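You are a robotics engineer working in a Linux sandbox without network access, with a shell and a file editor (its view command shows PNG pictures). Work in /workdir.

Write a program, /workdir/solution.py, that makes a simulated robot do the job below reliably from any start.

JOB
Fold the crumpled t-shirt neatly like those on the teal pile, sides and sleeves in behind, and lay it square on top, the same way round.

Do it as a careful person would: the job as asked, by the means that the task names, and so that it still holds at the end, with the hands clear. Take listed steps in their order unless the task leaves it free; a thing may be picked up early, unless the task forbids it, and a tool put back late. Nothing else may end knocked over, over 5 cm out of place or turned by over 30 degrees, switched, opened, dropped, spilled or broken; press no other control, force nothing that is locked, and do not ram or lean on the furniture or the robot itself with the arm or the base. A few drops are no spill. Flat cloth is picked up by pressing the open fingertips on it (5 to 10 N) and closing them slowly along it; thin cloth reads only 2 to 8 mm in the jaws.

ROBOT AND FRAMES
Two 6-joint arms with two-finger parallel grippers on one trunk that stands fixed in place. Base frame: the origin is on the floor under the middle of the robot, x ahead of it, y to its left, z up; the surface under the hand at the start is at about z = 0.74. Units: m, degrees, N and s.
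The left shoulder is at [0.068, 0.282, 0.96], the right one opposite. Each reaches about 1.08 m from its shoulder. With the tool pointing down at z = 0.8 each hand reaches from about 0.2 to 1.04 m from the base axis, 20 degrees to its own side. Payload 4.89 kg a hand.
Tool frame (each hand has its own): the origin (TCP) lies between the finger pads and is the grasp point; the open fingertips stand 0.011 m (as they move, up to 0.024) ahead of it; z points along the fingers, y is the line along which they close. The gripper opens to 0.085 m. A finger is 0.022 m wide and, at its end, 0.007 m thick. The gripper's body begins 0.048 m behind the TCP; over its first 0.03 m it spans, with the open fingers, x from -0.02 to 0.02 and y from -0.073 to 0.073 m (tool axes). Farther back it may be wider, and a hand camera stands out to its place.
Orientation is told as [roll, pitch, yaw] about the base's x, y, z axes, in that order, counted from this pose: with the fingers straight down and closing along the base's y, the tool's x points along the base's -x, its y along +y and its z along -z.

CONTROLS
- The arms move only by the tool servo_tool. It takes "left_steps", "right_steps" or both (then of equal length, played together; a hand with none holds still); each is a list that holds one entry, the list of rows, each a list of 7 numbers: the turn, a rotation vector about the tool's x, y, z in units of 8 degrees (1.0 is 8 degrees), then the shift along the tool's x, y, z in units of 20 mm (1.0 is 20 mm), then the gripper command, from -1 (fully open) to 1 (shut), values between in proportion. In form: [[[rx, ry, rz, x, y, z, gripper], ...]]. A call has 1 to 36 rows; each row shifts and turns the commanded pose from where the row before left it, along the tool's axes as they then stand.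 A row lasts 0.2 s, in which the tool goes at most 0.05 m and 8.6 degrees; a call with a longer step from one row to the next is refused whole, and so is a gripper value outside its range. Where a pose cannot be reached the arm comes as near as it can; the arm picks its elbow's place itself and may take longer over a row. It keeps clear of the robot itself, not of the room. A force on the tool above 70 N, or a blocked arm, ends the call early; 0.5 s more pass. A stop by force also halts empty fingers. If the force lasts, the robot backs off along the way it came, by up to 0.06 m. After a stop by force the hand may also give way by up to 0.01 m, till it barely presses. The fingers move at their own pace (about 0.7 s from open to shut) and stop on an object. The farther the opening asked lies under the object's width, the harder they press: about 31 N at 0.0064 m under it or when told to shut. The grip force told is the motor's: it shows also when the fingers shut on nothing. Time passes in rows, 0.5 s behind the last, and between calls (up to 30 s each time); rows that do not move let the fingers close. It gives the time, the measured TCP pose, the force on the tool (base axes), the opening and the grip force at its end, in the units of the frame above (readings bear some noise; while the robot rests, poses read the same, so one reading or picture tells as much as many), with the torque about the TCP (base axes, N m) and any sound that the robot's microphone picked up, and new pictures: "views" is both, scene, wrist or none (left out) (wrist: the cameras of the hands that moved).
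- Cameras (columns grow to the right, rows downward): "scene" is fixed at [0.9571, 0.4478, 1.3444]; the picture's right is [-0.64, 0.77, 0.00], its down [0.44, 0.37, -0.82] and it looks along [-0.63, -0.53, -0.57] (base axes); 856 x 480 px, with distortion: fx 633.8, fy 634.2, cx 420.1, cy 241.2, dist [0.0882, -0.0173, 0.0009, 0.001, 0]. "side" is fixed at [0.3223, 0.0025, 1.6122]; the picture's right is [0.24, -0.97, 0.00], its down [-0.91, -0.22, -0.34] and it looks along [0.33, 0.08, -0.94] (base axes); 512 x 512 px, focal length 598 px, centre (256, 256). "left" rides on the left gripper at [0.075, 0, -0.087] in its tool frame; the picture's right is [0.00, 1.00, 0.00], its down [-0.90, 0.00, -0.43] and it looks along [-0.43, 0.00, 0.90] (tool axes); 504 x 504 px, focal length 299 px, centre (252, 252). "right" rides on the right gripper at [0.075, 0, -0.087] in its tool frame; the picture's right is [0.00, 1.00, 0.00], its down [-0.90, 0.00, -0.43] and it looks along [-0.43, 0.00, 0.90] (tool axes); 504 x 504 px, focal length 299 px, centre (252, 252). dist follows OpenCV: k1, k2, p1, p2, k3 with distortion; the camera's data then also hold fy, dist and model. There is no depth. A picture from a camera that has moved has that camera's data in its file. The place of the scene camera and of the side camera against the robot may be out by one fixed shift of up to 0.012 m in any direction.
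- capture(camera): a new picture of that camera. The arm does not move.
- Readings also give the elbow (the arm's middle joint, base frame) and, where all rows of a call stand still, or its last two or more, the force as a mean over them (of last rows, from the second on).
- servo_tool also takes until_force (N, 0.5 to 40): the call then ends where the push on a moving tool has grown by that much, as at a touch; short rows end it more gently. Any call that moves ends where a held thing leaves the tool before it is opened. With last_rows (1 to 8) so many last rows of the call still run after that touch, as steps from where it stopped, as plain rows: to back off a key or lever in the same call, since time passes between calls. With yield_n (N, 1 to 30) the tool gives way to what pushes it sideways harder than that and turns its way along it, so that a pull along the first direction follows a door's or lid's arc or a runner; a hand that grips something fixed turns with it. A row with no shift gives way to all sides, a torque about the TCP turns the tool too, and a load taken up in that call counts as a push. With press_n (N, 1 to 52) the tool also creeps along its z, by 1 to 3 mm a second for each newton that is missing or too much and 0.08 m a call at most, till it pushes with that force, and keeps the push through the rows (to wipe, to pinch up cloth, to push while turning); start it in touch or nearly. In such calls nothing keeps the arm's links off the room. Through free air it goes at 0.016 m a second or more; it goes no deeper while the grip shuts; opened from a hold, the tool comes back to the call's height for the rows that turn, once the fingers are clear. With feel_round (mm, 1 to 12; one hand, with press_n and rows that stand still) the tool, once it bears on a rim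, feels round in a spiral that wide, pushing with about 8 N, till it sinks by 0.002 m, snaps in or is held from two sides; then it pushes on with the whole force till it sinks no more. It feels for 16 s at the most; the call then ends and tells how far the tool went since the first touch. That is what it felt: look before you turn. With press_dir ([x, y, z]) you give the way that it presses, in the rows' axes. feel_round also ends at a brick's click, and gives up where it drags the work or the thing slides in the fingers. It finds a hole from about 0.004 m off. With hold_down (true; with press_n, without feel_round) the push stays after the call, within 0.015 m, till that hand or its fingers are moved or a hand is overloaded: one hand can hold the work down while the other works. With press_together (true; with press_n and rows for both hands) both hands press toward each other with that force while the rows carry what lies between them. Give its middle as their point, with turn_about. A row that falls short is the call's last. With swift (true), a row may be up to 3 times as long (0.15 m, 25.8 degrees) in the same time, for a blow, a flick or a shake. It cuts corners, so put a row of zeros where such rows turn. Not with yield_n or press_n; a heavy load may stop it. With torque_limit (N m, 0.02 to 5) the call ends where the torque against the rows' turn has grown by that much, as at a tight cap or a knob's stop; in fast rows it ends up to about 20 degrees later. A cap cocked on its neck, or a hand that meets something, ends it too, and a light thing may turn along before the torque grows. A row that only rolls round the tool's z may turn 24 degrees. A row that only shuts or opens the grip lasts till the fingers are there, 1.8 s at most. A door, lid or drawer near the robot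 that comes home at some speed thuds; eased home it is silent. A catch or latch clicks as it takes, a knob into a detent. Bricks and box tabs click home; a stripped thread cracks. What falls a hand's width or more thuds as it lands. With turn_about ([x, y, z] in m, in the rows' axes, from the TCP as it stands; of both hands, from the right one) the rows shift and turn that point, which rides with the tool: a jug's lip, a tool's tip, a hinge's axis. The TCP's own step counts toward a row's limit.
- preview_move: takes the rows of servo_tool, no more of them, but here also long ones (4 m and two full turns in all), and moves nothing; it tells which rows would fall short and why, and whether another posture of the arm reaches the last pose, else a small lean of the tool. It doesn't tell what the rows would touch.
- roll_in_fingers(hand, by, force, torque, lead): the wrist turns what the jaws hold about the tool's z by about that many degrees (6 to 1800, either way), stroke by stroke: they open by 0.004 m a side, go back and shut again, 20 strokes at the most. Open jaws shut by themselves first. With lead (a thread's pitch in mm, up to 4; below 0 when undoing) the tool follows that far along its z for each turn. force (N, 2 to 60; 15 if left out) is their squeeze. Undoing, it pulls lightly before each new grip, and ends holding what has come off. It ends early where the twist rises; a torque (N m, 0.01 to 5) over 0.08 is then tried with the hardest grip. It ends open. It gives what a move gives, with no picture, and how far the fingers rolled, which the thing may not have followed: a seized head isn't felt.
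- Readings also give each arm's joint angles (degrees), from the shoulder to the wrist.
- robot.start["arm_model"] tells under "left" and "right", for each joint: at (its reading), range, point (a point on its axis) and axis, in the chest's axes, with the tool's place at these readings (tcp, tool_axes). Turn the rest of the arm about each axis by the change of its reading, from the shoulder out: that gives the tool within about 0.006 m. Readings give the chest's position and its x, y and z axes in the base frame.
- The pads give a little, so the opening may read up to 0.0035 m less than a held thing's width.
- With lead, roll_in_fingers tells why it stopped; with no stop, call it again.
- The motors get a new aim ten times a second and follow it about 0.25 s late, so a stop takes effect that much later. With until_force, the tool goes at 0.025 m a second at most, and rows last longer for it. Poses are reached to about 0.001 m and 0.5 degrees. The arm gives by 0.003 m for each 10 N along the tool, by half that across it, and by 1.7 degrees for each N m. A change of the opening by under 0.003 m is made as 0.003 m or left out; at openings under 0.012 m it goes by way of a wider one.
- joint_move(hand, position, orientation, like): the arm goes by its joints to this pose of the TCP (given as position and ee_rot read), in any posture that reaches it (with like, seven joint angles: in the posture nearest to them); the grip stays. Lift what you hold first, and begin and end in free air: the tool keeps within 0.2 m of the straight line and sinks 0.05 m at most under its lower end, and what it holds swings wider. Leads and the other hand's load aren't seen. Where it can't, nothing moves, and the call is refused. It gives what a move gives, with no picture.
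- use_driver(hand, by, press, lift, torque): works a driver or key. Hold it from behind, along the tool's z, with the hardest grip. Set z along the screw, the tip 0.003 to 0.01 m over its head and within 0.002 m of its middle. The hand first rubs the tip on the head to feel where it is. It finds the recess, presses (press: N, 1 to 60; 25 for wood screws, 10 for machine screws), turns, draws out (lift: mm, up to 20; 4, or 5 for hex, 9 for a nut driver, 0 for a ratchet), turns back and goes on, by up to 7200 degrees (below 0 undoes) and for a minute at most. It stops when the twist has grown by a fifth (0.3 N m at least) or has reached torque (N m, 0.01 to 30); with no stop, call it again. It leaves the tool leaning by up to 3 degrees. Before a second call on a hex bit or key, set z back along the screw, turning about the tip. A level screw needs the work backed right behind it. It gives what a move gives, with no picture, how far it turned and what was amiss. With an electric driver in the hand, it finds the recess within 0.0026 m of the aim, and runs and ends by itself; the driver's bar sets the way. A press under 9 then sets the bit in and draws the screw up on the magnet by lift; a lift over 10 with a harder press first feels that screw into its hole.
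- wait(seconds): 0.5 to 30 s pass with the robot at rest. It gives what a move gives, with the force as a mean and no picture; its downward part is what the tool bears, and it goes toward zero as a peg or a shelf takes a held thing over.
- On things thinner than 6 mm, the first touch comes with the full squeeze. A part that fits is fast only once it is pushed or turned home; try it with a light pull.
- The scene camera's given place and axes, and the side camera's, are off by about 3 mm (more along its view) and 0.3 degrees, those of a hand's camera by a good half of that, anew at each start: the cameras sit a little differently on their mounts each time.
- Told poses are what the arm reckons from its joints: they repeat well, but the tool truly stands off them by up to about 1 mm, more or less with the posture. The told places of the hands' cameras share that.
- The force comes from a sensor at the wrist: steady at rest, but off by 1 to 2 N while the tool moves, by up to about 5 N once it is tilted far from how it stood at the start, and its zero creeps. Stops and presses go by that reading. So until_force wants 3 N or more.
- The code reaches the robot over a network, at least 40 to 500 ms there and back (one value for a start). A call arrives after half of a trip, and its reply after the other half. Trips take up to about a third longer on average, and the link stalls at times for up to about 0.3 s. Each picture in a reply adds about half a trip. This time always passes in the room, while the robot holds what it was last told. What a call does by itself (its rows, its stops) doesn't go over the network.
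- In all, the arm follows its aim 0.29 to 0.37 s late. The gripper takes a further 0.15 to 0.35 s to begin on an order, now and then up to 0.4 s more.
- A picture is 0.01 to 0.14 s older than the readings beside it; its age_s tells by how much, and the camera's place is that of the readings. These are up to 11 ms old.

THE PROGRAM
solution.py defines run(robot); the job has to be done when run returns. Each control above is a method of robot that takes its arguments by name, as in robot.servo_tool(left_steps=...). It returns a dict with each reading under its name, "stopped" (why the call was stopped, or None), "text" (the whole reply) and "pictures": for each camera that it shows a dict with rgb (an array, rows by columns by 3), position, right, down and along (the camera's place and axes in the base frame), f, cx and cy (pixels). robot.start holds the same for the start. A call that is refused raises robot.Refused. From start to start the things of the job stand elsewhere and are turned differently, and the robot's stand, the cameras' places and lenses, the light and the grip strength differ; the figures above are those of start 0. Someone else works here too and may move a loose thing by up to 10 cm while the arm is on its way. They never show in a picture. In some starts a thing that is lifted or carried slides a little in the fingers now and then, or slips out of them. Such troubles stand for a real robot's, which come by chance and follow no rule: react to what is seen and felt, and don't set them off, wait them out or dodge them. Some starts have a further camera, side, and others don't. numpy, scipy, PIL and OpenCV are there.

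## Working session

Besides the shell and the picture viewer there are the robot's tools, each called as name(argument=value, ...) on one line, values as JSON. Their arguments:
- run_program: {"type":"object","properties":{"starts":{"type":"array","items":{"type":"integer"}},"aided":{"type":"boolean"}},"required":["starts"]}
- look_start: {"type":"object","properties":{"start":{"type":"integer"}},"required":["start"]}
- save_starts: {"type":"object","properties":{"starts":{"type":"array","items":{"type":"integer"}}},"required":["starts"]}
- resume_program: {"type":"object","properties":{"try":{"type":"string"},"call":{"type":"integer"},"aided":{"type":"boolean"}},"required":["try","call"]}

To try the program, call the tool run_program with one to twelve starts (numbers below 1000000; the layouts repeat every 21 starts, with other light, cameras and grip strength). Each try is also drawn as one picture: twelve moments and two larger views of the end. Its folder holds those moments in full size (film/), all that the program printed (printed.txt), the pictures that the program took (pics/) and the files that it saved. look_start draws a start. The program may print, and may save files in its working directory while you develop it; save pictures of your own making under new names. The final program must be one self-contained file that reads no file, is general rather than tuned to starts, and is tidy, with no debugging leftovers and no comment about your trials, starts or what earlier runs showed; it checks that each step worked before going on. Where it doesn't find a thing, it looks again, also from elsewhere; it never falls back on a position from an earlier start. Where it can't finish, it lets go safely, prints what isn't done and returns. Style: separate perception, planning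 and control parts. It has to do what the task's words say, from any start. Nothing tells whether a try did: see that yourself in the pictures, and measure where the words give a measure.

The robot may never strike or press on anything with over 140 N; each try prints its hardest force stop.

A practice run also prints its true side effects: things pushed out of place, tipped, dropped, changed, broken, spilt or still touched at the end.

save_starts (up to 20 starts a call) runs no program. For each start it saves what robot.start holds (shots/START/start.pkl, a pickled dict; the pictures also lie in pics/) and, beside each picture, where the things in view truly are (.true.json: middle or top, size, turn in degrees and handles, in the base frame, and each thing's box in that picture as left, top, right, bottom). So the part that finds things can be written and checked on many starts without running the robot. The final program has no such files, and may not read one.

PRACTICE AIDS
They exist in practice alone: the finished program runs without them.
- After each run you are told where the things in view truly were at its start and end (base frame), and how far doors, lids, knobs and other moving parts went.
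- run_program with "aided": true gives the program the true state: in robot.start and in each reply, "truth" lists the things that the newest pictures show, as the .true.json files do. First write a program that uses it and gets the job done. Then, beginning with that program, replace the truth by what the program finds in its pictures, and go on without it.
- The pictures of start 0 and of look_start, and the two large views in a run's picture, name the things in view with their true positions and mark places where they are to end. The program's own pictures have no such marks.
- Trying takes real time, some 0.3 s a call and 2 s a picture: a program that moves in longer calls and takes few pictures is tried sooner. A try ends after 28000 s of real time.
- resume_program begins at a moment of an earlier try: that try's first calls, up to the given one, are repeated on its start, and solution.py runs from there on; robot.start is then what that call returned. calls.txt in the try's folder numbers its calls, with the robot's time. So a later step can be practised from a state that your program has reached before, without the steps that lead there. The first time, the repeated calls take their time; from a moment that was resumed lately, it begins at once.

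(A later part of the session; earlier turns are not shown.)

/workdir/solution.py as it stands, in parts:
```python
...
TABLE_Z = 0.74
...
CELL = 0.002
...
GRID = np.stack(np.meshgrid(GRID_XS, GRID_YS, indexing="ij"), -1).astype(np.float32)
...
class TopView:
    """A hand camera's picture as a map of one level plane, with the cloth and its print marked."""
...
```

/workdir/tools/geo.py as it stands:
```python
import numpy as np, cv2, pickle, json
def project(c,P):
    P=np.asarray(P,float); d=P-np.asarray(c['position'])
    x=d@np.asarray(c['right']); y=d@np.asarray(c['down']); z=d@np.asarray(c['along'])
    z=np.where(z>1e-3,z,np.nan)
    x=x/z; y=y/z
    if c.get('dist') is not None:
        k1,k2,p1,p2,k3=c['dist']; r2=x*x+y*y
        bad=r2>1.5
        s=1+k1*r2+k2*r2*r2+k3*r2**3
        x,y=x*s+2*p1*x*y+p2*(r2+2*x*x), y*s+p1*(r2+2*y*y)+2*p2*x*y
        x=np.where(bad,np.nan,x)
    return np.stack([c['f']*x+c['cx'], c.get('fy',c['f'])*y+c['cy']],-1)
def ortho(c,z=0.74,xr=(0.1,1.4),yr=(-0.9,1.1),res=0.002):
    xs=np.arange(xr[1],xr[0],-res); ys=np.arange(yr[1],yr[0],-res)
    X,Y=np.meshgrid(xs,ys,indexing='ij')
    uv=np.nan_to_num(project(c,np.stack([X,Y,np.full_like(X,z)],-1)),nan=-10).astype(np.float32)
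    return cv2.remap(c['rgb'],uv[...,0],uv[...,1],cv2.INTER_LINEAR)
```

```bash
cd /workdir; grep -n . runs/029_start10/printed.txt | cut -c1-200 | sed -n 1,40p; grep -n -B3 "has moved" runs/029_start10/printed.txt | cut -c1-160 | tail -50; cat tools/orth.py
```

```text
1:[1] work/look/look/survey t=2.6 real=2 l [0.673, 0.361, 1.304] [0, 5, 0] F1 g85.2 | r [0.673, -0.26, 1.305] [0, 5, 0] F1 g85.2 
2:[2] work/look/look t=5.0 real=4 l [0.659, 0.18, 1.305] [0, 1, 0] F0 g85.2 | r [0.721, -0.099, 1.175] [0, 6, 0] F1 g85.2 
3:ROOM 0.434 1.196 0.708
4:SHIRT area 0.034 whole True mark None hem None corners [[0.58, 0.126], [0.654, 0.32]] pile ([0.691, -0.083], 6.0)
5:STEP shake_out 
6:[3] work/shake_out/grasp_corner/grasp t=9.4 real=8 l [0.661, 0.305, 0.868] [0, 0, 98] F0 g40.4 | r [0.48, -0.36, 1.125] [0, 0, 0] F1 g40.0 
7:[4] work/shake_out/grasp_corner/grasp/pinch t=10.9 real=11 l [0.661, 0.305, 0.768] [0, 0, 98] F0 g40.4 | r [0.48, -0.36, 1.125] [0, 0, 0] F0 g40.0 
8:[5] work/shake_out/grasp_corner/grasp/pinch/press t=18.7 real=62 l [0.661, 0.305, 0.766] [0, 0, 98] F5 g4.0 | r [0.48, -0.36, 1.125] [0, 0, 0] F0 g40.0 
9:[6] work/shake_out/trail t=29.3 real=137 l [0.893, 0.454, 0.854] [0, 0, 40] F1 g4.0 | r [0.48, -0.36, 1.125] [0, 0, 0] F0 g40.0 
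10:[7] work/shake_out/trail t=30.6 real=147 l [0.921, 0.481, 0.794] [0, 0, 40] F1 g4.0 | r [0.48, -0.36, 1.125] [0, 0, 0] F0 g40.0 
11:[8] work/shake_out/glance t=33.6 real=167 l [0.922, 0.481, 0.795] [0, 0, 40] F1 g4.0 | r [0.58, 0.046, 1.305] [11, 0, 0] F1 g85.2 
12:[9] work/shake_out/grasp_corner/grasp t=36.9 real=194 l [0.921, 0.481, 0.795] [0, 0, 40] F1 g4.0 | r [0.607, 0.138, 0.868] [0, 0, 75] F0 g40.0 
13:A step did not work: the shirt has moved.
14:[10] work/put_down/let_go t=38.0 real=202 l [0.922, 0.481, 0.795] [0, 0, 40] F0 g4.0 | r [0.607, 0.138, 0.868] [0, 0, 75] F0 g40.0 
15:[11] work/put_down/let_go t=41.0 real=213 l [0.923, 0.481, 0.925] [0, 0, 40] F0 g40.0 | r [0.607, 0.139, 0.924] [0, 0, 75] F0 g40.0 
16:[12] work/put_down/let_go t=44.0 real=215 l [0.479, 0.359, 1.124] [0, 0, 0] F0 g40.0 | r [0.606, 0.139, 0.925] [0, 0, 75] F1 g40.0 
17:[13] work/put_down/let_go t=47.4 real=219 l [0.479, 0.36, 1.124] [0, 0, 0] F1 g40.0 | r [0.481, -0.36, 1.126] [0, 0, 0] F0 g40.0 
18:[14] work/put_down/let_go t=49.2 real=220 l [0.48, 0.36, 1.124] [0, 0, 0] F0 g40.0 | r [0.482, -0.36, 1.126] [0, 0, 0] F0 g40.0 
19:[15] work/look/look t=51.9 real=224 l [0.642, 0.237, 1.305] [0, 5, 0] F0 g85.2 | r [0.724, -0.083, 1.175] [0, 6, 0] F0 g85.2 
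20:[16] work/look/look t=53.7 real=226 l [0.642, 0.298, 1.365] [0, -1, 0] F1 g85.2 | r [0.724, -0.084, 1.174] [0, 5, 0] F0 g85.2 
21:ROOM 0.434 1.196 0.708
22:SHIRT area 0.06 whole True mark None hem None corners [[0.534, 0.186], [0.512, 0.254]] pile ([0.691, -0.083], 6.0)
23:STEP shake_out 
24:[17] work/shake_out/grasp_corner/grasp t=57.9 real=231 l [0.917, 0.478, 0.869] [0, 0, 54] F1 g40.4 | r [0.481, -0.36, 1.126] [0, 0, 0] F1 g40.4 
25:[18] work/shake_out/grasp_corner/grasp/pinch t=59.5 real=236 l [0.914, 0.478, 0.768] [0, 0, 54] F0 g40.4 | r [0.48, -0.361, 1.126] [0, 0, 0] F0 g40.4 
26:[19] work/shake_out/grasp_corner/grasp/pinch/press t=62.6 real=255 l [0.915, 0.479, 0.765] [0, 0, 54] F7 g4.4 | r [0.48, -0.361, 1.126] [0, 0, 0] F0 g40.4 
27:[20] work/shake_out/trail t=72.3 real=321 l [0.783, 0.365, 0.978] [0, 0, 40] F1 g4.0 | r [0.48, -0.36, 1.125] [0, 0, 0] F0 g40.4 
28:[21] work/shake_out/trail t=74.3 real=332 l [0.924, 0.48, 0.795] [0, 0, 40] F1 g4.0 | r [0.48, -0.36, 1.125] [0, 0, 0] F0 g40.4 
29:[22] work/shake_out/glance t=77.2 real=350 l [0.924, 0.48, 0.794] [0, 0, 40] F1 g4.0 | r [0.582, 0.047, 1.302] [11, 0, 0] F0 g85.2 
30:[23] work/shake_out/grasp_corner/grasp t=80.3 real=368 l [0.924, 0.481, 0.794] [0, 0, 40] F1 g4.0 | r [0.597, 0.14, 0.868] [0, 0, 72] F0 g40.4 
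31:A step did not work: the shirt has moved.
32:[24] work/put_down/let_go t=81.4 real=375 l [0.924, 0.481, 0.794] [0, 0, 40] F1 g4.0 | r [0.597, 0.14, 0.868] [0, 0, 72] F1 g40.4 
33:[25] work/put_down/let_go t=84.6 real=386 l [0.924, 0.48, 0.925] [0, 0, 40] F1 g40.0 | r [0.597, 0.14, 0.926] [0, 0, 72] F1 g40.4 
34:[26] work/put_down/let_go t=88.4 real=388 l [0.481, 0.361, 1.125] [0, 0, 0] F0 g40.0 | r [0.597, 0.14, 0.926] [0, 0, 72] F1 g40.4 
35:[27] work/put_down/let_go t=91.8 real=391 l [0.481, 0.361, 1.125] [0, 0, 0] F1 g40.0 | r [0.479, -0.36, 1.122] [0, 0, 0] F1 g40.4 
36:[28] work/put_down/let_go t=92.7 real=392 l [0.479, 0.36, 1.126] [0, 0, 0] F1 g40.0 | r [0.479, -0.36, 1.123] [0, 0, 0] F1 g40.4 
37:[29] work/look/look t=96.2 real=396 l [0.643, 0.237, 1.304] [0, 5, 0] F1 g85.2 | r [0.724, -0.083, 1.175] [0, 6, 0] F0 g85.2 
38:[30] work/look/look t=97.9 real=398 l [0.641, 0.295, 1.366] [0, -1, 0] F1 g85.2 | r [0.724, -0.083, 1.175] [0, 6, 0] F0 g85.2 
39:ROOM 0.434 1.196 0.708
40:SHIRT area 0.069 whole True mark ([0.77, 0.292], -39.0) hem None corners [[0.538, 0.146], [0.514, 0.29]] pile ([0.691, -0.083], 6.0)
--
103-[77] work/shake_out/trail t=253.9 real=1161 l [0.922, 0.481, 0.795] [0, 0, 40] F1 g4.0 | r [0.48, -0.36, 1.125] [0, 0, 0] F0 g40.4 
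104-[78] work/shake_out/glance t=257.0 real=1186 l [0.921, 0.481, 0.795] [0, 0, 40] F1 g4.0 | r [0.583, 0.046, 1.303] [11, 0, 0] F1 g85.2 
105-[79] work/shake_out/grasp_corner/grasp t=260.3 real=1210 l [0.922, 0.481, 0.794] [0, 0, 40] F1 g4.0 | r [0.602, 0.132, 0.868] [0, 0, 74] F0 g40.4 
106:A step did not work: the shirt has moved.
--
122-[91] work/shake_out/trail t=299.3 real=1347 l [0.922, 0.482, 0.794] [0, 0, 40] F1 g4.0 | r [0.48, -0.36, 1.125] [0, 0, 0] F1 g40.0 
123-[92] work/shake_out/glance t=302.4 real=1367 l [0.921, 0.482, 0.794] [0, 0, 40] F1 g4.0 | r [0.578, 0.047, 1.303] [11, -1, 0] F1 g85.2 
124-[93] work/shake_out/grasp_corner/grasp t=305.5 real=1393 l [0.921, 0.482, 0.794] [0, 0, 40] F1 g4.0 | r [0.596, 0.133, 0.868] [0, 0, 74] F0 g40.0 
125:A step did not work: the shirt has moved.
--
149-[113] work/shake_out/release t=374.3 real=1747 l [0.76, 0.542, 0.782] [-60, -4, 98] F2 g3.6 | r [0.823, 0.047, 0.88] [0, 0, 95] F1 g35.6 
150-[114] work/shake_out/glance t=377.9 real=1769 l [0.76, 0.542, 0.782] [-60, -4, 98] F3 g3.6 | r [0.592, 0.044, 1.304] [14, 1, 0] F1 g84.8 
151-[115] work/shake_out/grasp_corner/grasp t=381.3 real=1790 l [0.76, 0.542, 0.782] [-60, -4, 98] F3 g3.6 | r [0.836, 0.078, 0.868] [6, -11, -31] F1 g39.6 
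152:A step did not work: the shirt has moved.
--
166-[126] work/shake_out/trail t=417.1 real=1915 l [0.923, 0.482, 0.795] [0, 0, 40] F0 g4.0 | r [0.481, -0.36, 1.125] [0, 0, 0] F0 g40.4 
167-[127] work/shake_out/glance t=420.1 real=1932 l [0.923, 0.482, 0.795] [0, 0, 40] F1 g4.0 | r [0.581, 0.045, 1.304] [11, -1, 0] F1 g85.2 
168-[128] work/shake_out/grasp_corner/grasp t=423.2 real=1950 l [0.923, 0.481, 0.795] [0, 0, 40] F1 g4.0 | r [0.602, 0.141, 0.869] [0, 0, 64] F0 g40.4 
169:A step did not work: the shirt has moved.
--
193-[148] work/shake_out/release t=493.2 real=2278 l [0.76, 0.542, 0.782] [-60, -4, 98] F3 g3.6 | r [0.825, 0.044, 0.882] [0, 0, 95] F1 g34.8 
194-[149] work/shake_out/glance t=496.8 real=2298 l [0.76, 0.542, 0.782] [-60, -4, 98] F3 g3.6 | r [0.594, 0.042, 1.305] [14, 1, 0] F1 g84.8 
195-[150] work/shake_out/grasp_corner/grasp t=500.2 real=2320 l [0.76, 0.542, 0.782] [-60, -4, 98] F2 g3.6 | r [0.84, 0.074, 0.868] [5, -11, -34] F1 g40.4 
196:A step did not work: the shirt has moved.
--
236-  OUTLINE collar 0.120 length 0.356 spread True | left print 0.195 hem 0.163 min 0.163 out 0.015 tucked False | right print 0.194 hem 0.149 min 0.154 out 0.
237-STEP tuck_right 
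238-[183] work/tuck_right/grasp_side/grasp t=623.8 real=2842 l [0.866, 0.23, 0.867] [0, 0, 8] F1 g40.4 | r [0.485, 0.177, 0.868] [-5, 4, 7] F1 g40.0 
239:A step did not work: the shirt has moved.
--
247-  OUTLINE collar 0.120 length 0.356 spread True | left print 0.195 hem 0.163 min 0.163 out 0.015 tucked False | right print 0.194 hem 0.149 min 0.154 out 0.
248-STEP tuck_right 
249-[190] work/tuck_right/grasp_side/grasp t=641.1 real=2854 l [0.867, 0.229, 0.868] [0, 0, 8] F1 g39.6 | r [0.486, 0.178, 0.868] [-4, 4, 7] F0 g40.0 
250:A step did not work: the shirt has moved.
--
258-  OUTLINE collar 0.120 length 0.356 spread True | left print 0.195 hem 0.163 min 0.163 out 0.014 tucked False | right print 0.194 hem 0.149 min 0.154 out 0.
259-STEP tuck_right 
260-[197] work/tuck_right/grasp_side/grasp t=658.4 real=2866 l [0.867, 0.228, 0.868] [0, 0, 7] F1 g40.0 | r [0.483, 0.176, 0.868] [-4, 4, 8] F0 g40.4 
261:A step did not work: the shirt has moved.
--
275-[208] work/shake_out/trail t=693.6 real=2978 l [0.923, 0.482, 0.794] [0, 0, 40] F1 g4.0 | r [0.48, -0.36, 1.126] [0, 0, 0] F1 g39.6 
276-[209] work/shake_out/glance t=696.7 real=2995 l [0.923, 0.482, 0.795] [0, 0, 40] F1 g4.0 | r [0.582, 0.045, 1.305] [11, 0, 0] F1 g84.8 
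277-[210] work/shake_out/grasp_corner/grasp t=700.4 real=3014 l [0.923, 0.481, 0.795] [0, 0, 40] F1 g4.0 | r [0.601, 0.203, 0.868] [0, 0, 93] F1 g40.4 
278:A step did not work: the shirt has moved.
--
293-[222] work/shake_out/trail t=740.4 real=3132 l [0.923, 0.482, 0.795] [0, 0, 40] F1 g4.8 | r [0.48, -0.36, 1.125] [0, 0, 0] F1 g40.8 
294-[223] work/shake_out/glance t=743.4 real=3148 l [0.922, 0.482, 0.794] [0, 0, 40] F0 g4.8 | r [0.582, 0.045, 1.306] [12, 0, 0] F1 g85.2 
295-[224] work/shake_out/grasp_corner/grasp t=747.1 real=3169 l [0.922, 0.482, 0.794] [0, 0, 40] F1 g4.8 | r [0.653, 0.181, 0.868] [0, 0, 90] F1 g40.4 
296:A step did not work: the shirt has moved.
import sys; sys.path.insert(0,'tools')
from geo import *
# orth.py out x0 x1 y0 y1 res cols pics...
out=sys.argv[1]; x0,x1,y0,y1,res=map(float,sys.argv[2:7]); cols=int(sys.argv[7]); ims=[]
for f in sys.argv[8:]:
    c=json.load(open(f[:-4]+'.json')); c['rgb']=cv2.imread(f)
    o=ortho(c,0.743,(x0,x1),(y0,y1),res)
    for x in np.arange(np.ceil(x0*10)/10,x1,0.1):
        r=int((x1-x)/res); cv2.line(o,(0,r),(12,r),(0,0,255),1); cv2.putText(o,f'{x:.1f}',(14,r+4),0,0.4,(0,0,255),1)
        for y in np.arange(np.ceil(y0*10)/10,y1,0.1): cv2.circle(o,(int((y1-y)/res),r),1,(0,0,255),-1)
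    for y in np.arange(np.ceil(y0*10)/10,y1,0.1):
        r=int((y1-y)/res); cv2.putText(o,f'{y:.1f}',(r-10,12),0,0.4,(0,0,255),1)
    cv2.putText(o,f.split('/')[-1][:-4],(40,30),0,0.5,(255,0,0),1)
    ims.append(o)
while len(ims)%cols: ims.append(ims[0]*0)
cv2.imwrite(out,np.vstack([np.hstack(ims[i:i+cols]) for i in range(0,len(ims),cols)]),[cv2.IMWRITE_JPEG_QUALITY,90])
```

```bash
cd /workdir; cat tools/t19.py; cat tools/geo.py | head -30; ls runs/029_start10/pics | sed 's/.json//;s/.png//' | uniq | tr '\n' ' '; echo; cat runs/029_start10/calls.txt | head -30 | cut -c1-150
```

```text
import sys,json,glob,re
exec(open('solution.py').read())
def load(f):
    c=json.load(open(f[:-4]+'.json')); c['rgb']=cv2.imread(f)[...,::-1]; return c
for run in sys.argv[1:]:
    txt=open(f'runs/{run}/printed.txt').read()
    m=re.search(r'pile \(\[([^\]]*)\], ([-\d.]+)\)',txt); pile=Frame(eval(m[1]),float(m[2])); near=float(re.search(r'ROOM (\S+)',txt)[1]) if 'ROOM ' in txt else 0
    for f in sorted(glob.glob(f'runs/{run}/pics/*_left.png'))[3:]:
        c=load(f)
        if c['position'][2]<1.3: continue
        s=Shirt(c,pile,near)
        if not(s.found and s.outline and len(s.outline.aheads)>5): continue
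        o=s.outline
        print(run,f[-12:-9],'len %.3f hem %.3f'%(o.length,o.hem_width('left')+o.hem_width('right')),*['| %s %.3f %.3f out %.3f %s'%(h,o.edge(h)(0),o.edge(h)(-o.length),np.max(SIDE[h]*o.local[:,1]-o.edge(h)(o.local[:,0])),'T' if o.is_tucked(h) else '-') for h in HANDS],'spread' if o.spread_out else '')
import numpy as np, cv2, pickle, json
def project(c,P):
    P=np.asarray(P,float); d=P-np.asarray(c['position'])
    x=d@np.asarray(c['right']); y=d@np.asarray(c['down']); z=d@np.asarray(c['along'])
    z=np.where(z>1e-3,z,np.nan)
    x=x/z; y=y/z
    if c.get('dist') is not None:
        k1,k2,p1,p2,k3=c['dist']; r2=x*x+y*y
        bad=r2>1.5
        s=1+k1*r2+k2*r2*r2+k3*r2**3
        x,y=x*s+2*p1*x*y+p2*(r2+2*x*x), y*s+p1*(r2+2*y*y)+2*p2*x*y
        x=np.where(bad,np.nan,x)
    return np.stack([c['f']*x+c['cx'], c.get('fy',c['f'])*y+c['cy']],-1)
def ortho(c,z=0.74,xr=(0.1,1.4),yr=(-0.9,1.1),res=0.002):
    xs=np.arange(xr[1],xr[0],-res); ys=np.arange(yr[1],yr[0],-res)
    X,Y=np.meshgrid(xs,ys,indexing='ij')
    uv=np.nan_to_num(project(c,np.stack([X,Y,np.full_like(X,z)],-1)),nan=-10).astype(np.float32)
    return cv2.remap(c['rgb'],uv[...,0],uv[...,1],cv2.INTER_LINEAR)
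000_left 000_right 000_scene 000_side 001_left 001_right 002_left 002_right 004_left 004_right 012_right 013_right 022_left 022_right 023_left 023_right 024_left 024_right 031_right 032_right 040_left 040_right 042_left 042_right 043_left 043_right 050_right 051_right 059_left 059_right 061_left 061_right 062_left 062_right 069_right 070_right 078_left 078_right 079_left 079_right 080_left 080_right 087_right 088_right 095_left 095_right 097_left 097_right 098_left 098_right 104_right 105_right 112_left 112_right 113_left 113_right 114_left 114_right 121_right 122_right 129_left 129_right 130_left 130_right 131_left 131_right 137_right 138_right 146_right 147_right 154_left 154_right 155_left 155_right 161_right 162_right 169_left 169_right 170_left 170_right 171_left 171_right 177_right 178_right 186_right 187_right 194_left 194_right 195_left 195_right 201_right 202_right 210_right 212_left 212_right 213_left 213_right 223_left 223_right 224_left 224_right 230_left 230_right 232_left 232_right 238_left 238_right 239_left 239_right 245_left 245_right 247_left 247_right 252_right 253_right 260_left 260_right 261_left 261_right 262_left 262_right 267_right 268_right 
1 2.6 s servo_tool
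2 5.0 s servo_tool
3 9.4 s servo_tool
4 10.9 s servo_tool
5 18.7 s servo_tool
6 29.3 s servo_tool
7 30.6 s servo_tool
8 33.6 s servo_tool
9 36.9 s servo_tool
10 38.0 s servo_tool
11 41.0 s servo_tool
12 44.0 s servo_tool
13 47.4 s servo_tool
14 49.2 s servo_tool
15 51.9 s servo_tool
16 53.7 s servo_tool
17 57.9 s servo_tool
18 59.5 s servo_tool
19 62.6 s servo_tool
20 72.3 s servo_tool
21 74.3 s servo_tool
22 77.2 s servo_tool
23 80.3 s servo_tool
24 81.4 s servo_tool
25 84.6 s servo_tool
26 88.4 s servo_tool
27 91.8 s servo_tool
28 92.7 s servo_tool
29 96.2 s servo_tool
30 97.9 s servo_tool
```

```bash
cd /workdir; cat > tools/t21.py <<'EOF'
import sys,json,glob,re
exec(open('solution.py').read())
def load(f):
    c=json.load(open(f[:-4]+'.json')); c['rgb']=cv2.imread(f)[...,::-1]; return c
rows=[]
for run,a,b in [x.split(',') for x in sys.argv[1:]]:
    A=load(f'runs/{run}/pics/{a}.png'); B=load(f'runs/{run}/pics/{b}.png')
    va=TopView(A,TABLE_Z+0.005); vb=TopView(B,TABLE_Z+0.005,False)
    c=np.rint((np.array(B['position'][:2])-GRID[0,0])/CELL).astype(int)
    im=np.zeros(GRID.shape,np.uint8); im=np.dstack([va.cloth*255,vb.cloth*255,(~(va.lit&vb.lit))*120]).astype(np.uint8)
    im=im[c[0]-126:c[0]+126,c[1]-126:c[1]+126][::-1,::-1]
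    rows.append(np.hstack([A['rgb'][...,::-1],B['rgb'][...,::-1],cv2.resize(im,(504,504),interpolation=0)]))
cv2.imwrite('view/a.jpg',np.vstack(rows),[cv2.IMWRITE_JPEG_QUALITY,88])
EOF
python tools/t21.py 029_start10,012_right,013_right 029_start10,223_left,224_left 029_start10,223_left,224_right
```

```text
(no output)
```

View /workdir/view/a.jpg

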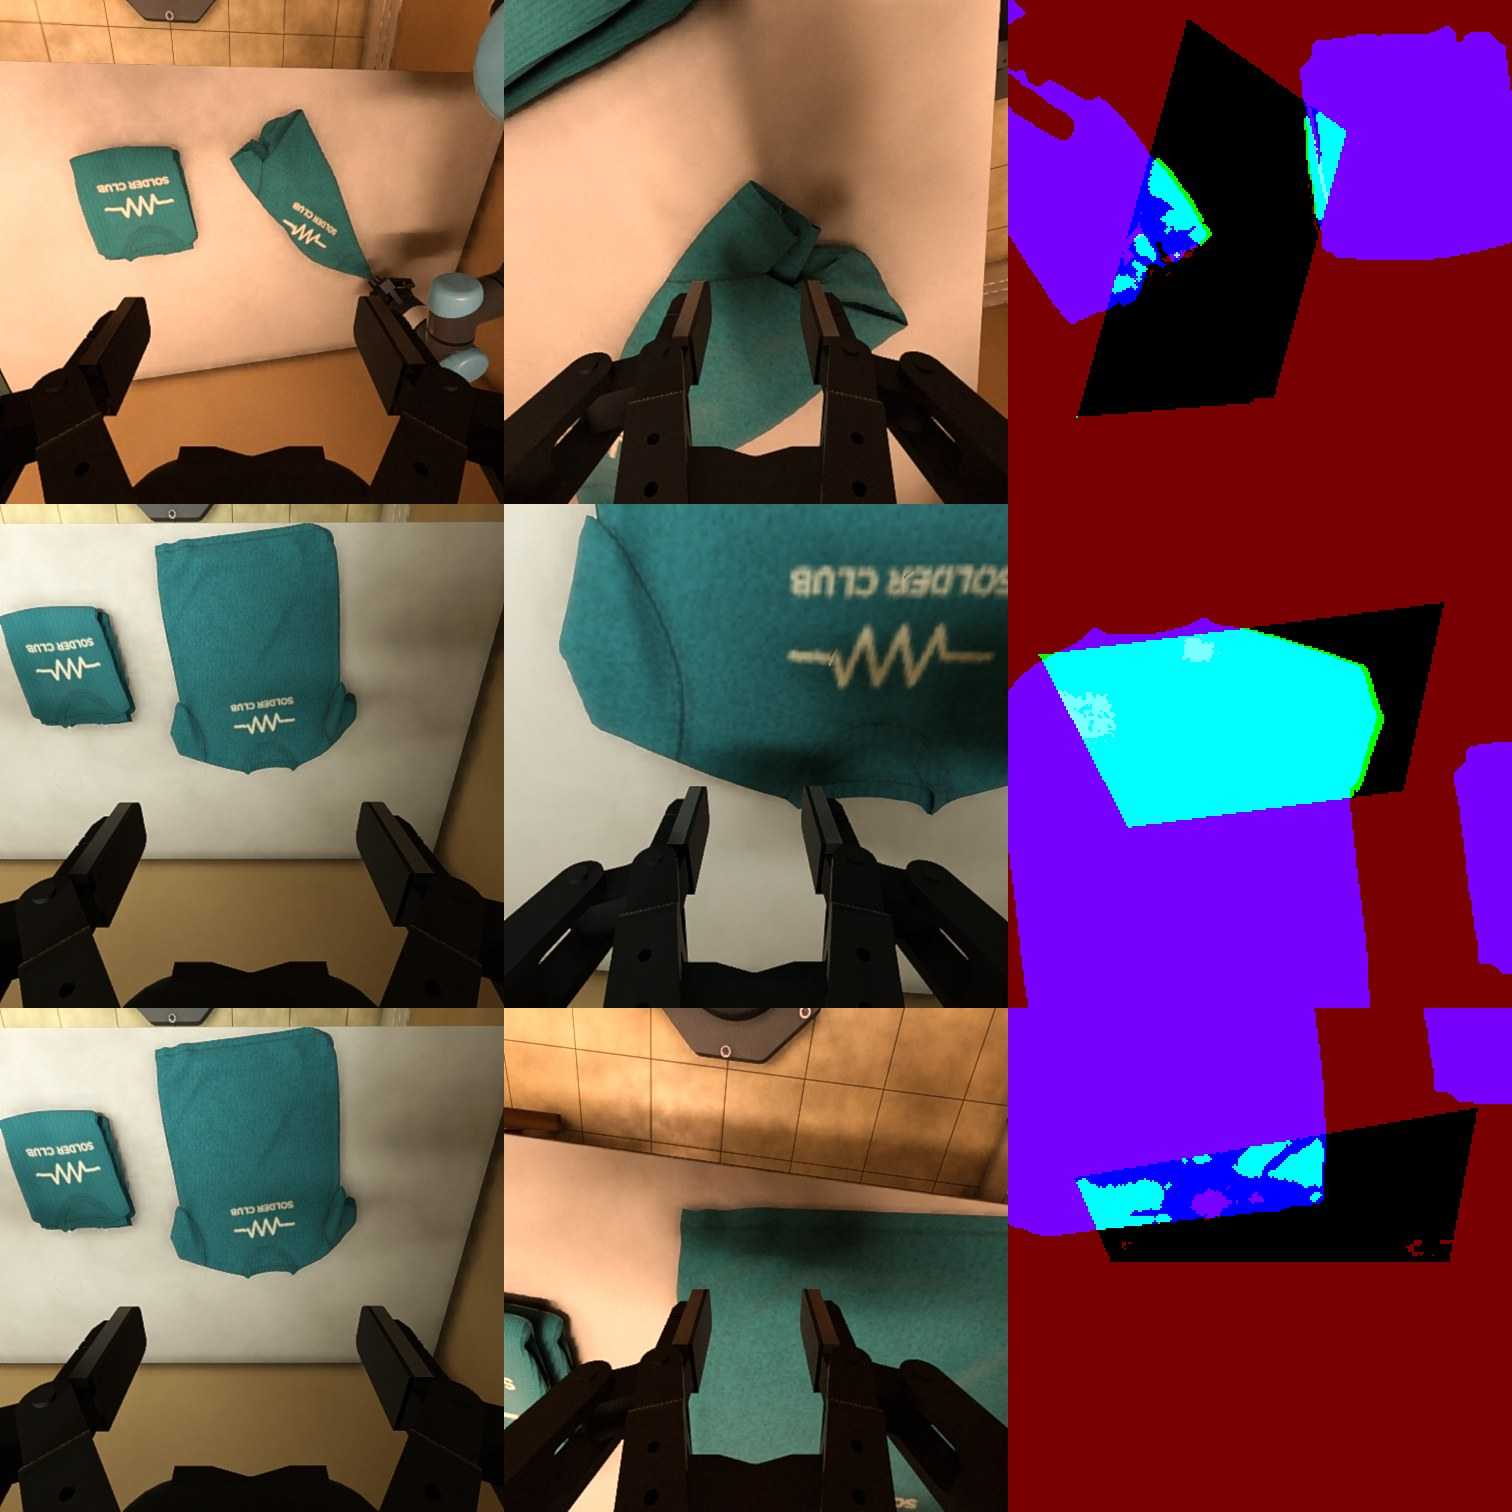

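save_starts(starts=[1000,1001,1002,1003,1004,1005,1006,1007,1008,1009,1010,1011,1012,1013,1014,1015,1016,1017,1018,1019])

```text
shots/1000: start.pkl, pics/000_scene.true.json, pics/000_right.true.json, pics/000_left.true.json, pics/000_side.true.json
shots/1001: start.pkl, pics/000_scene.true.json, pics/000_right.true.json, pics/000_left.true.json, pics/000_side.true.json
shots/1002: start.pkl, pics/000_scene.true.json, pics/000_right.true.json, pics/000_left.true.json, pics/000_side.true.json
shots/1003: start.pkl, pics/000_scene.true.json, pics/000_right.true.json, pics/000_left.true.json, pics/000_side.true.json
shots/1004: start.pkl, pics/000_scene.true.json, pics/000_right.true.json, pics/000_left.true.json, pics/000_side.true.json
shots/1005: start.pkl, pics/000_scene.true.json, pics/000_right.true.json, pics/000_left.true.json, pics/000_side.true.json
shots/1006: start.pkl, pics/000_scene.true.json, pics/000_right.true.json, pics/000_left.true.json, pics/000_side.true.json
shots/1007: start.pkl, pics/000_scene.true.json, pics/000_right.true.json, pics/000_left.true.json, pics/000_side.true.json
shots/1008: start.pkl, pics/000_scene.true.json, pics/000_right.true.json, pics/000_left.true.json, pics/000_side.true.json
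shots/1009: start.pkl, pics/000_scene.true.json, pics/000_right.true.json, pics/000_left.true.json, pics/000_side.true.json
shots/1010: start.pkl, pics/000_scene.true.json, pics/000_right.true.json, pics/000_left.true.json, pics/000_side.true.json
shots/1011: start.pkl, pics/000_scene.true.json, pics/000_right.true.json, pics/000_left.true.json, pics/000_side.true.json
shots/1012: start.pkl, pics/000_scene.true.json, pics/000_right.true.json, pics/000_left.true.json, pics/000_side.true.json
shots/1013: start.pkl, pics/000_scene.true.json, pics/000_right.true.json, pics/000_left.true.json, pics/000_side.true.json
shots/1014: start.pkl, pics/000_scene.true.json, pics/000_right.true.json, pics/000_left.true.json, pics/000_side.true.json
shots/1015: start.pkl, pics/000_scene.true.json, pics/000_right.true.json, pics/000_left.true.json, pics/000_side.true.json
shots/1016: start.pkl, pics/000_scene.true.json, pics/000_right.true.json, pics/000_left.true.json, pics/000_side.true.json
shots/1017: start.pkl, pics/000_scene.true.json, pics/000_right.true.json, pics/000_left.true.json, pics/000_side.true.json
shots/1018: start.pkl, pics/000_scene.true.json, pics/000_right.true.json, pics/000_left.true.json, pics/000_side.true.json
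shots/1019: start.pkl, pics/000_scene.true.json, pics/000_right.true.json, pics/000_left.true.json, pics/000_side.true.json
```

```bash
cd /workdir; ls shots | tr '\n' ' '; ls shots/0 shots/0/pics; ls runs | tr '\n' ' '
```

```text
0 1 10 1000 1001 1002 1003 1004 1005 1006 1007 1008 1009 1010 1011 1012 1013 1014 1015 1016 1017 1018 1019 11 12 13 14 15 16 17 18 19 2 3 4 5 6 7 8 9 shots/0:
pics
start.pkl

shots/0/pics:
000_left.json
000_left.png
000_left.true.json
000_right.json
000_right.png
000_right.true.json
000_scene.json
000_scene.png
000_scene.true.json
000_side.json
000_side.png
000_side.true.json
002_start0 003_start0 004_start0 005_start0 006_start0 007_start0 008_start0 009_start0 010_start0 011_start0 012_start0 013_start0 013_start11 013_start17 013_start2 013_start4 013_start5 013_start6 013_start8 014_start0 014_start11 014_start2 014_start6 014_start7 014_start8 015_start0 015_start1 015_start3 016_start0 016_start11 016_start2 016_start6 016_start7 016_start8 017_start13 017_start17 017_start2 017_start4 017_start6 017_start8 018_start13 019_start4 020_start4 021_start13 022_start13 023_start13 024_start4 025_start13 026_start13 026_start17 026_start2 026_start20 026_start6 026_start8 027_start11 027_start15 027_start2 027_start5 027_start7 027_start9 028_start11 029_start10 029_start14 029_start19 029_start2 029_start4 029_start7 
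```

```bash
cd /workdir; cat > tools/t22.py <<'EOF'
import cv2,numpy as np,glob
ims=[]
for s in list(range(20))+list(range(1000,1020)):
    for h in ('left','right'):
        im=cv2.resize(cv2.imread(f'shots/{s}/pics/000_{h}.png'),(160,160),interpolation=cv2.INTER_AREA)
        cv2.putText(im,f'{s}{h[0]}',(50,155),0,0.45,(255,255,255),1); ims.append(im)
cv2.imwrite('view/a.jpg',np.vstack([np.hstack(ims[i:i+10]) for i in range(0,80,10)]),[cv2.IMWRITE_JPEG_QUALITY,90])
EOF
python tools/t22.py
```

```text
(no output)
```

View /workdir/view/a.jpg

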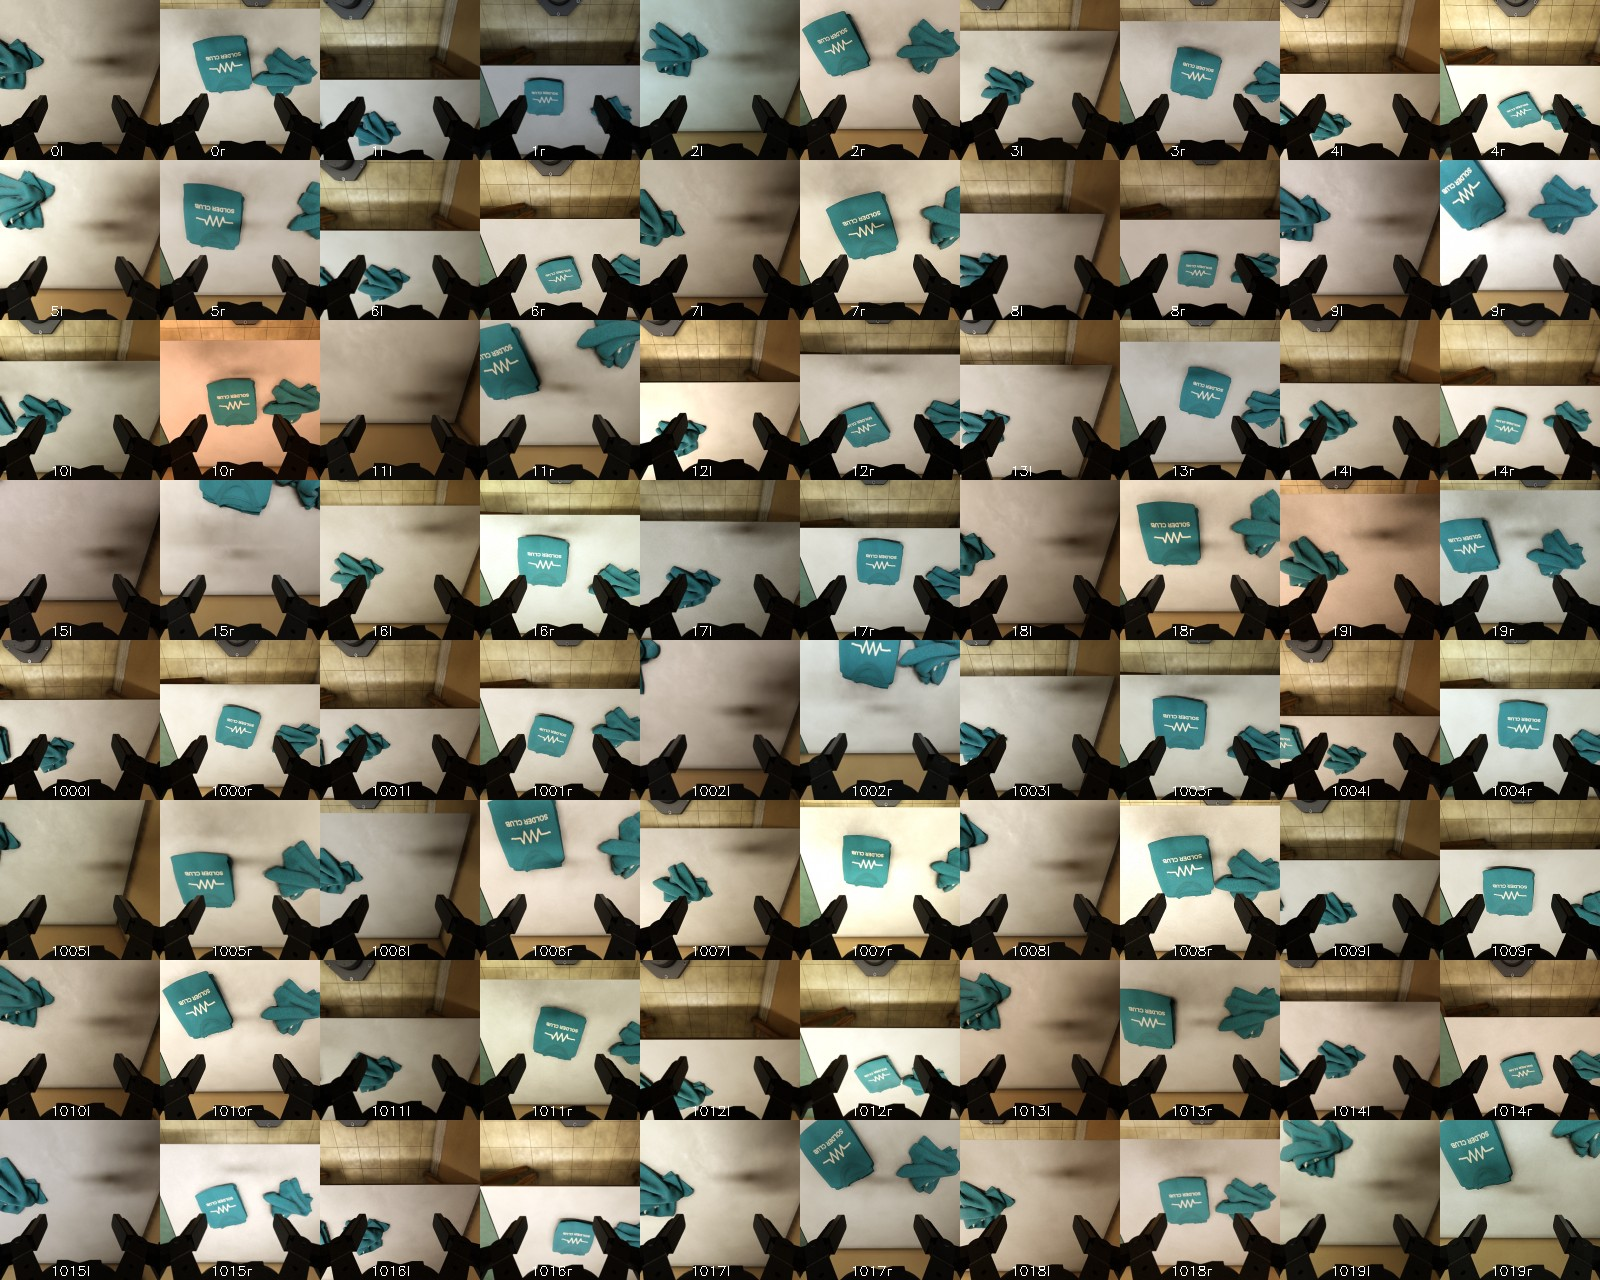

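```bash
cd /workdir; cat > tools/t23.py <<'EOF'
import cv2,numpy as np,glob,os,json
def table_colour(rgb):
    pixels = rgb[190:280, 130:370].reshape(-1, 3) + 1.0
    bare = pixels[pixels[:, 0] > 0.75 * pixels[:, 1]]
    unclipped = bare[bare.max(1) <= max(250, np.percentile(bare.max(1), 10))]
    return np.median(unclipped / unclipped[:, 1:2], axis=0), len(bare),len(unclipped)
for run in sorted(glob.glob('runs/02[679]_*'))+['runs/015_start1','runs/015_start3']:
    for h in ('left','right'):
        f=f'{run}/pics/001_{h}.png'
        if not os.path.exists(f): continue
        g,n,m=table_colour(cv2.imread(f)[...,::-1])
        # cloth stats over all pictures of this camera
        vals=[];raw=[];tb=[];bl=[]
        for p in sorted(glob.glob(f'{run}/pics/*_{h}.png'))[1:14]:
            im=cv2.GaussianBlur(cv2.imread(p)[:283,:,::-1].astype(np.float32),(0,0),0.8)+1
            r,gg,b=np.moveaxis(im/g,-1,0); red=2*r/(gg+b)
            core=cv2.erode(((red<0.75)&(b/gg>0.8)&(gg>12)).astype(np.uint8),np.ones((7,7)))>0
            vals.append(red[core]); bl.append((b/gg)[core]); raw.append((2*im[...,0]/(im[...,1]+im[...,2]))[core])
        v=np.concatenate(vals); w=np.concatenate(raw); bl=np.concatenate(bl)
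        print(run[5:],h[0],g.round(2),n,m,'norm',np.percentile(v,[1,50,95,99.5]).round(2),'raw',np.percentile(w,[50,95,99.5]).round(2),'blue',np.percentile(bl,[1,50,99]).round(2))
EOF
python tools/t23.py
```

```text
026_start13 l [1.07 1.   0.91] 17337 17337 norm [0.36 0.39 0.46 0.58] raw [0.44 0.52 0.65] blue [0.92 1.13 1.16]
026_start13 r [1.02 1.   0.96] 20448 20448 norm [0.36 0.4  0.47 0.66] raw [0.42 0.49 0.69] blue [0.92 1.1  1.18]
026_start17 l [1.01 1.   0.94] 14141 14141 norm [0.33 0.38 0.45 0.56] raw [0.4  0.47 0.58] blue [0.96 1.12 1.16]
026_start17 r [1.   1.   0.95] 20330 20329 norm [0.36 0.4  0.59 0.66] raw [0.41 0.61 0.68] blue [1.01 1.12 1.22]
026_start2 l [0.95 1.   0.9 ] 21600 21600 norm [0.31 0.36 0.45 0.62] raw [0.36 0.45 0.62] blue [0.94 1.19 1.22]
026_start2 r [1.1  1.   0.88] 21600 21600 norm [0.37 0.41 0.45 0.59] raw [0.48 0.53 0.69] blue [0.97 1.12 1.14]
026_start20 l [1.06 1.   0.9 ] 20845 20845 norm [0.36 0.4  0.49 0.66] raw [0.45 0.54 0.74] blue [0.92 1.13 1.16]
026_start20 r [1.04 1.   0.93] 21184 21184 norm [0.38 0.43 0.48 0.61] raw [0.46 0.51 0.65] blue [0.97 1.09 1.11]
026_start6 l [1.   1.   0.94] 12214 12206 norm [0.36 0.4  0.47 0.58] raw [0.41 0.49 0.61] blue [0.95 1.11 1.13]
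026_start6 r [1.04 1.   0.86] 20693 20609 norm [0.38 0.42 0.51 0.67] raw [0.47 0.57 0.76] blue [1.   1.16 1.25]
026_start8 l [1.07 1.   0.92] 16757 16757 norm [0.36 0.39 0.47 0.58] raw [0.44 0.53 0.65] blue [0.98 1.12 1.15]
026_start8 r [1.08 1.   0.92] 17227 17227 norm [0.35 0.41 0.48 0.67] raw [0.45 0.54 0.75] blue [0.98 1.09 1.19]
027_start11 l [1.12 1.   0.82] 21600 21600 norm [0.34 0.37 0.47 0.64] raw [0.46 0.57 0.79] blue [0.94 1.2  1.22]
027_start11 r [1.08 1.   0.88] 21600 21600 norm [0.36 0.4  0.44 0.58] raw [0.46 0.5  0.67] blue [0.99 1.14 1.16]
027_start15 l [1.12 1.   0.89] 21600 21600 norm [0.34 0.38 0.46 0.65] raw [0.45 0.55 0.77] blue [0.95 1.19 1.22]
027_start15 r [1.07 1.   0.91] 21600 21600 norm [0.35 0.39 0.44 0.56] raw [0.44 0.49 0.63] blue [0.98 1.14 1.17]
027_start2 l [0.95 1.   0.9 ] 21600 21600 norm [0.32 0.36 0.45 0.63] raw [0.36 0.45 0.63] blue [0.95 1.19 1.22]
027_start2 r [1.1  1.   0.88] 21600 21600 norm [0.36 0.41 0.45 0.59] raw [0.48 0.53 0.69] blue [0.97 1.12 1.14]
027_start5 l [1.06 1.   0.87] 21600 21600 norm [0.37 0.4  0.51 0.62] raw [0.46 0.58 0.7 ] blue [0.92 1.15 1.17]
027_start5 r [1.06 1.   0.91] 19603 19603 norm [0.38 0.44 0.49 0.61] raw [0.49 0.55 0.68] blue [0.99 1.11 1.12]
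027_start7 l [1.11 1.   0.84] 21577 21577 norm [0.34 0.38 0.49 0.61] raw [0.47 0.59 0.74] blue [0.95 1.16 1.19]
027_start7 r [1.05 1.   0.89] 14601 14288 norm [0.39 0.43 0.5  0.71] raw [0.48 0.56 0.79] blue [1.03 1.1  1.15]
027_start9 l [1.09 1.   0.92] 21600 21600 norm [0.35 0.38 0.47 0.66] raw [0.43 0.54 0.75] blue [0.93 1.17 1.2 ]
027_start9 r [1.02 1.   0.96] 21600 21583 norm [0.37 0.41 0.46 0.6 ] raw [0.43 0.48 0.63] blue [1.02 1.13 1.17]
029_start10 l [1.04 1.   0.87] 19219 19219 norm [0.35 0.38 0.46 0.59] raw [0.43 0.51 0.66] blue [1.07 1.14 1.16]
029_start10 r [1.06 1.   0.67] 18216 3298 norm [0.45 0.48 0.58 0.69] raw [0.62 0.76 0.9 ] blue [1.08 1.27 1.39]
029_start14 l [1.08 1.   0.88] 16708 16708 norm [0.36 0.4  0.49 0.59] raw [0.46 0.56 0.68] blue [0.94 1.11 1.14]
029_start14 r [1.03 1.   0.93] 15214 15214 norm [0.4  0.44 0.51 0.71] raw [0.47 0.55 0.76] blue [0.93 1.07 1.15]
029_start19 l [1.23 1.   0.78] 21600 21600 norm [0.35 0.38 0.49 0.64] raw [0.54 0.69 0.89] blue [0.93 1.17 1.21]
029_start19 r [0.99 1.   0.94] 21185 21185 norm [0.33 0.39 0.46 0.61] raw [0.4  0.47 0.62] blue [1.06 1.12 1.23]
029_start2 l [0.95 1.   0.9 ] 21600 21600 norm [0.31 0.36 0.45 0.62] raw [0.36 0.45 0.62] blue [0.94 1.19 1.22]
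029_start2 r [1.1  1.   0.88] 21600 21600 norm [0.36 0.41 0.45 0.58] raw [0.48 0.53 0.68] blue [0.98 1.12 1.14]
029_start4 l [1.09 1.   0.89] 13759 13759 norm [0.37 0.41 0.48 0.59] raw [0.47 0.55 0.68] blue [0.93 1.1  1.13]
029_start4 r [1.03 1.   0.91] 19319 19190 norm [0.39 0.44 0.5  0.66] raw [0.47 0.54 0.71] blue [0.91 1.08 1.16]
029_start7 l [1.11 1.   0.84] 21574 21574 norm [0.35 0.39 0.48 0.61] raw [0.47 0.59 0.74] blue [0.97 1.16 1.19]
029_start7 r [1.05 1.   0.89] 14614 14331 norm [0.38 0.43 0.5  0.7 ] raw [0.48 0.56 0.79] blue [1.03 1.1  1.16]
```

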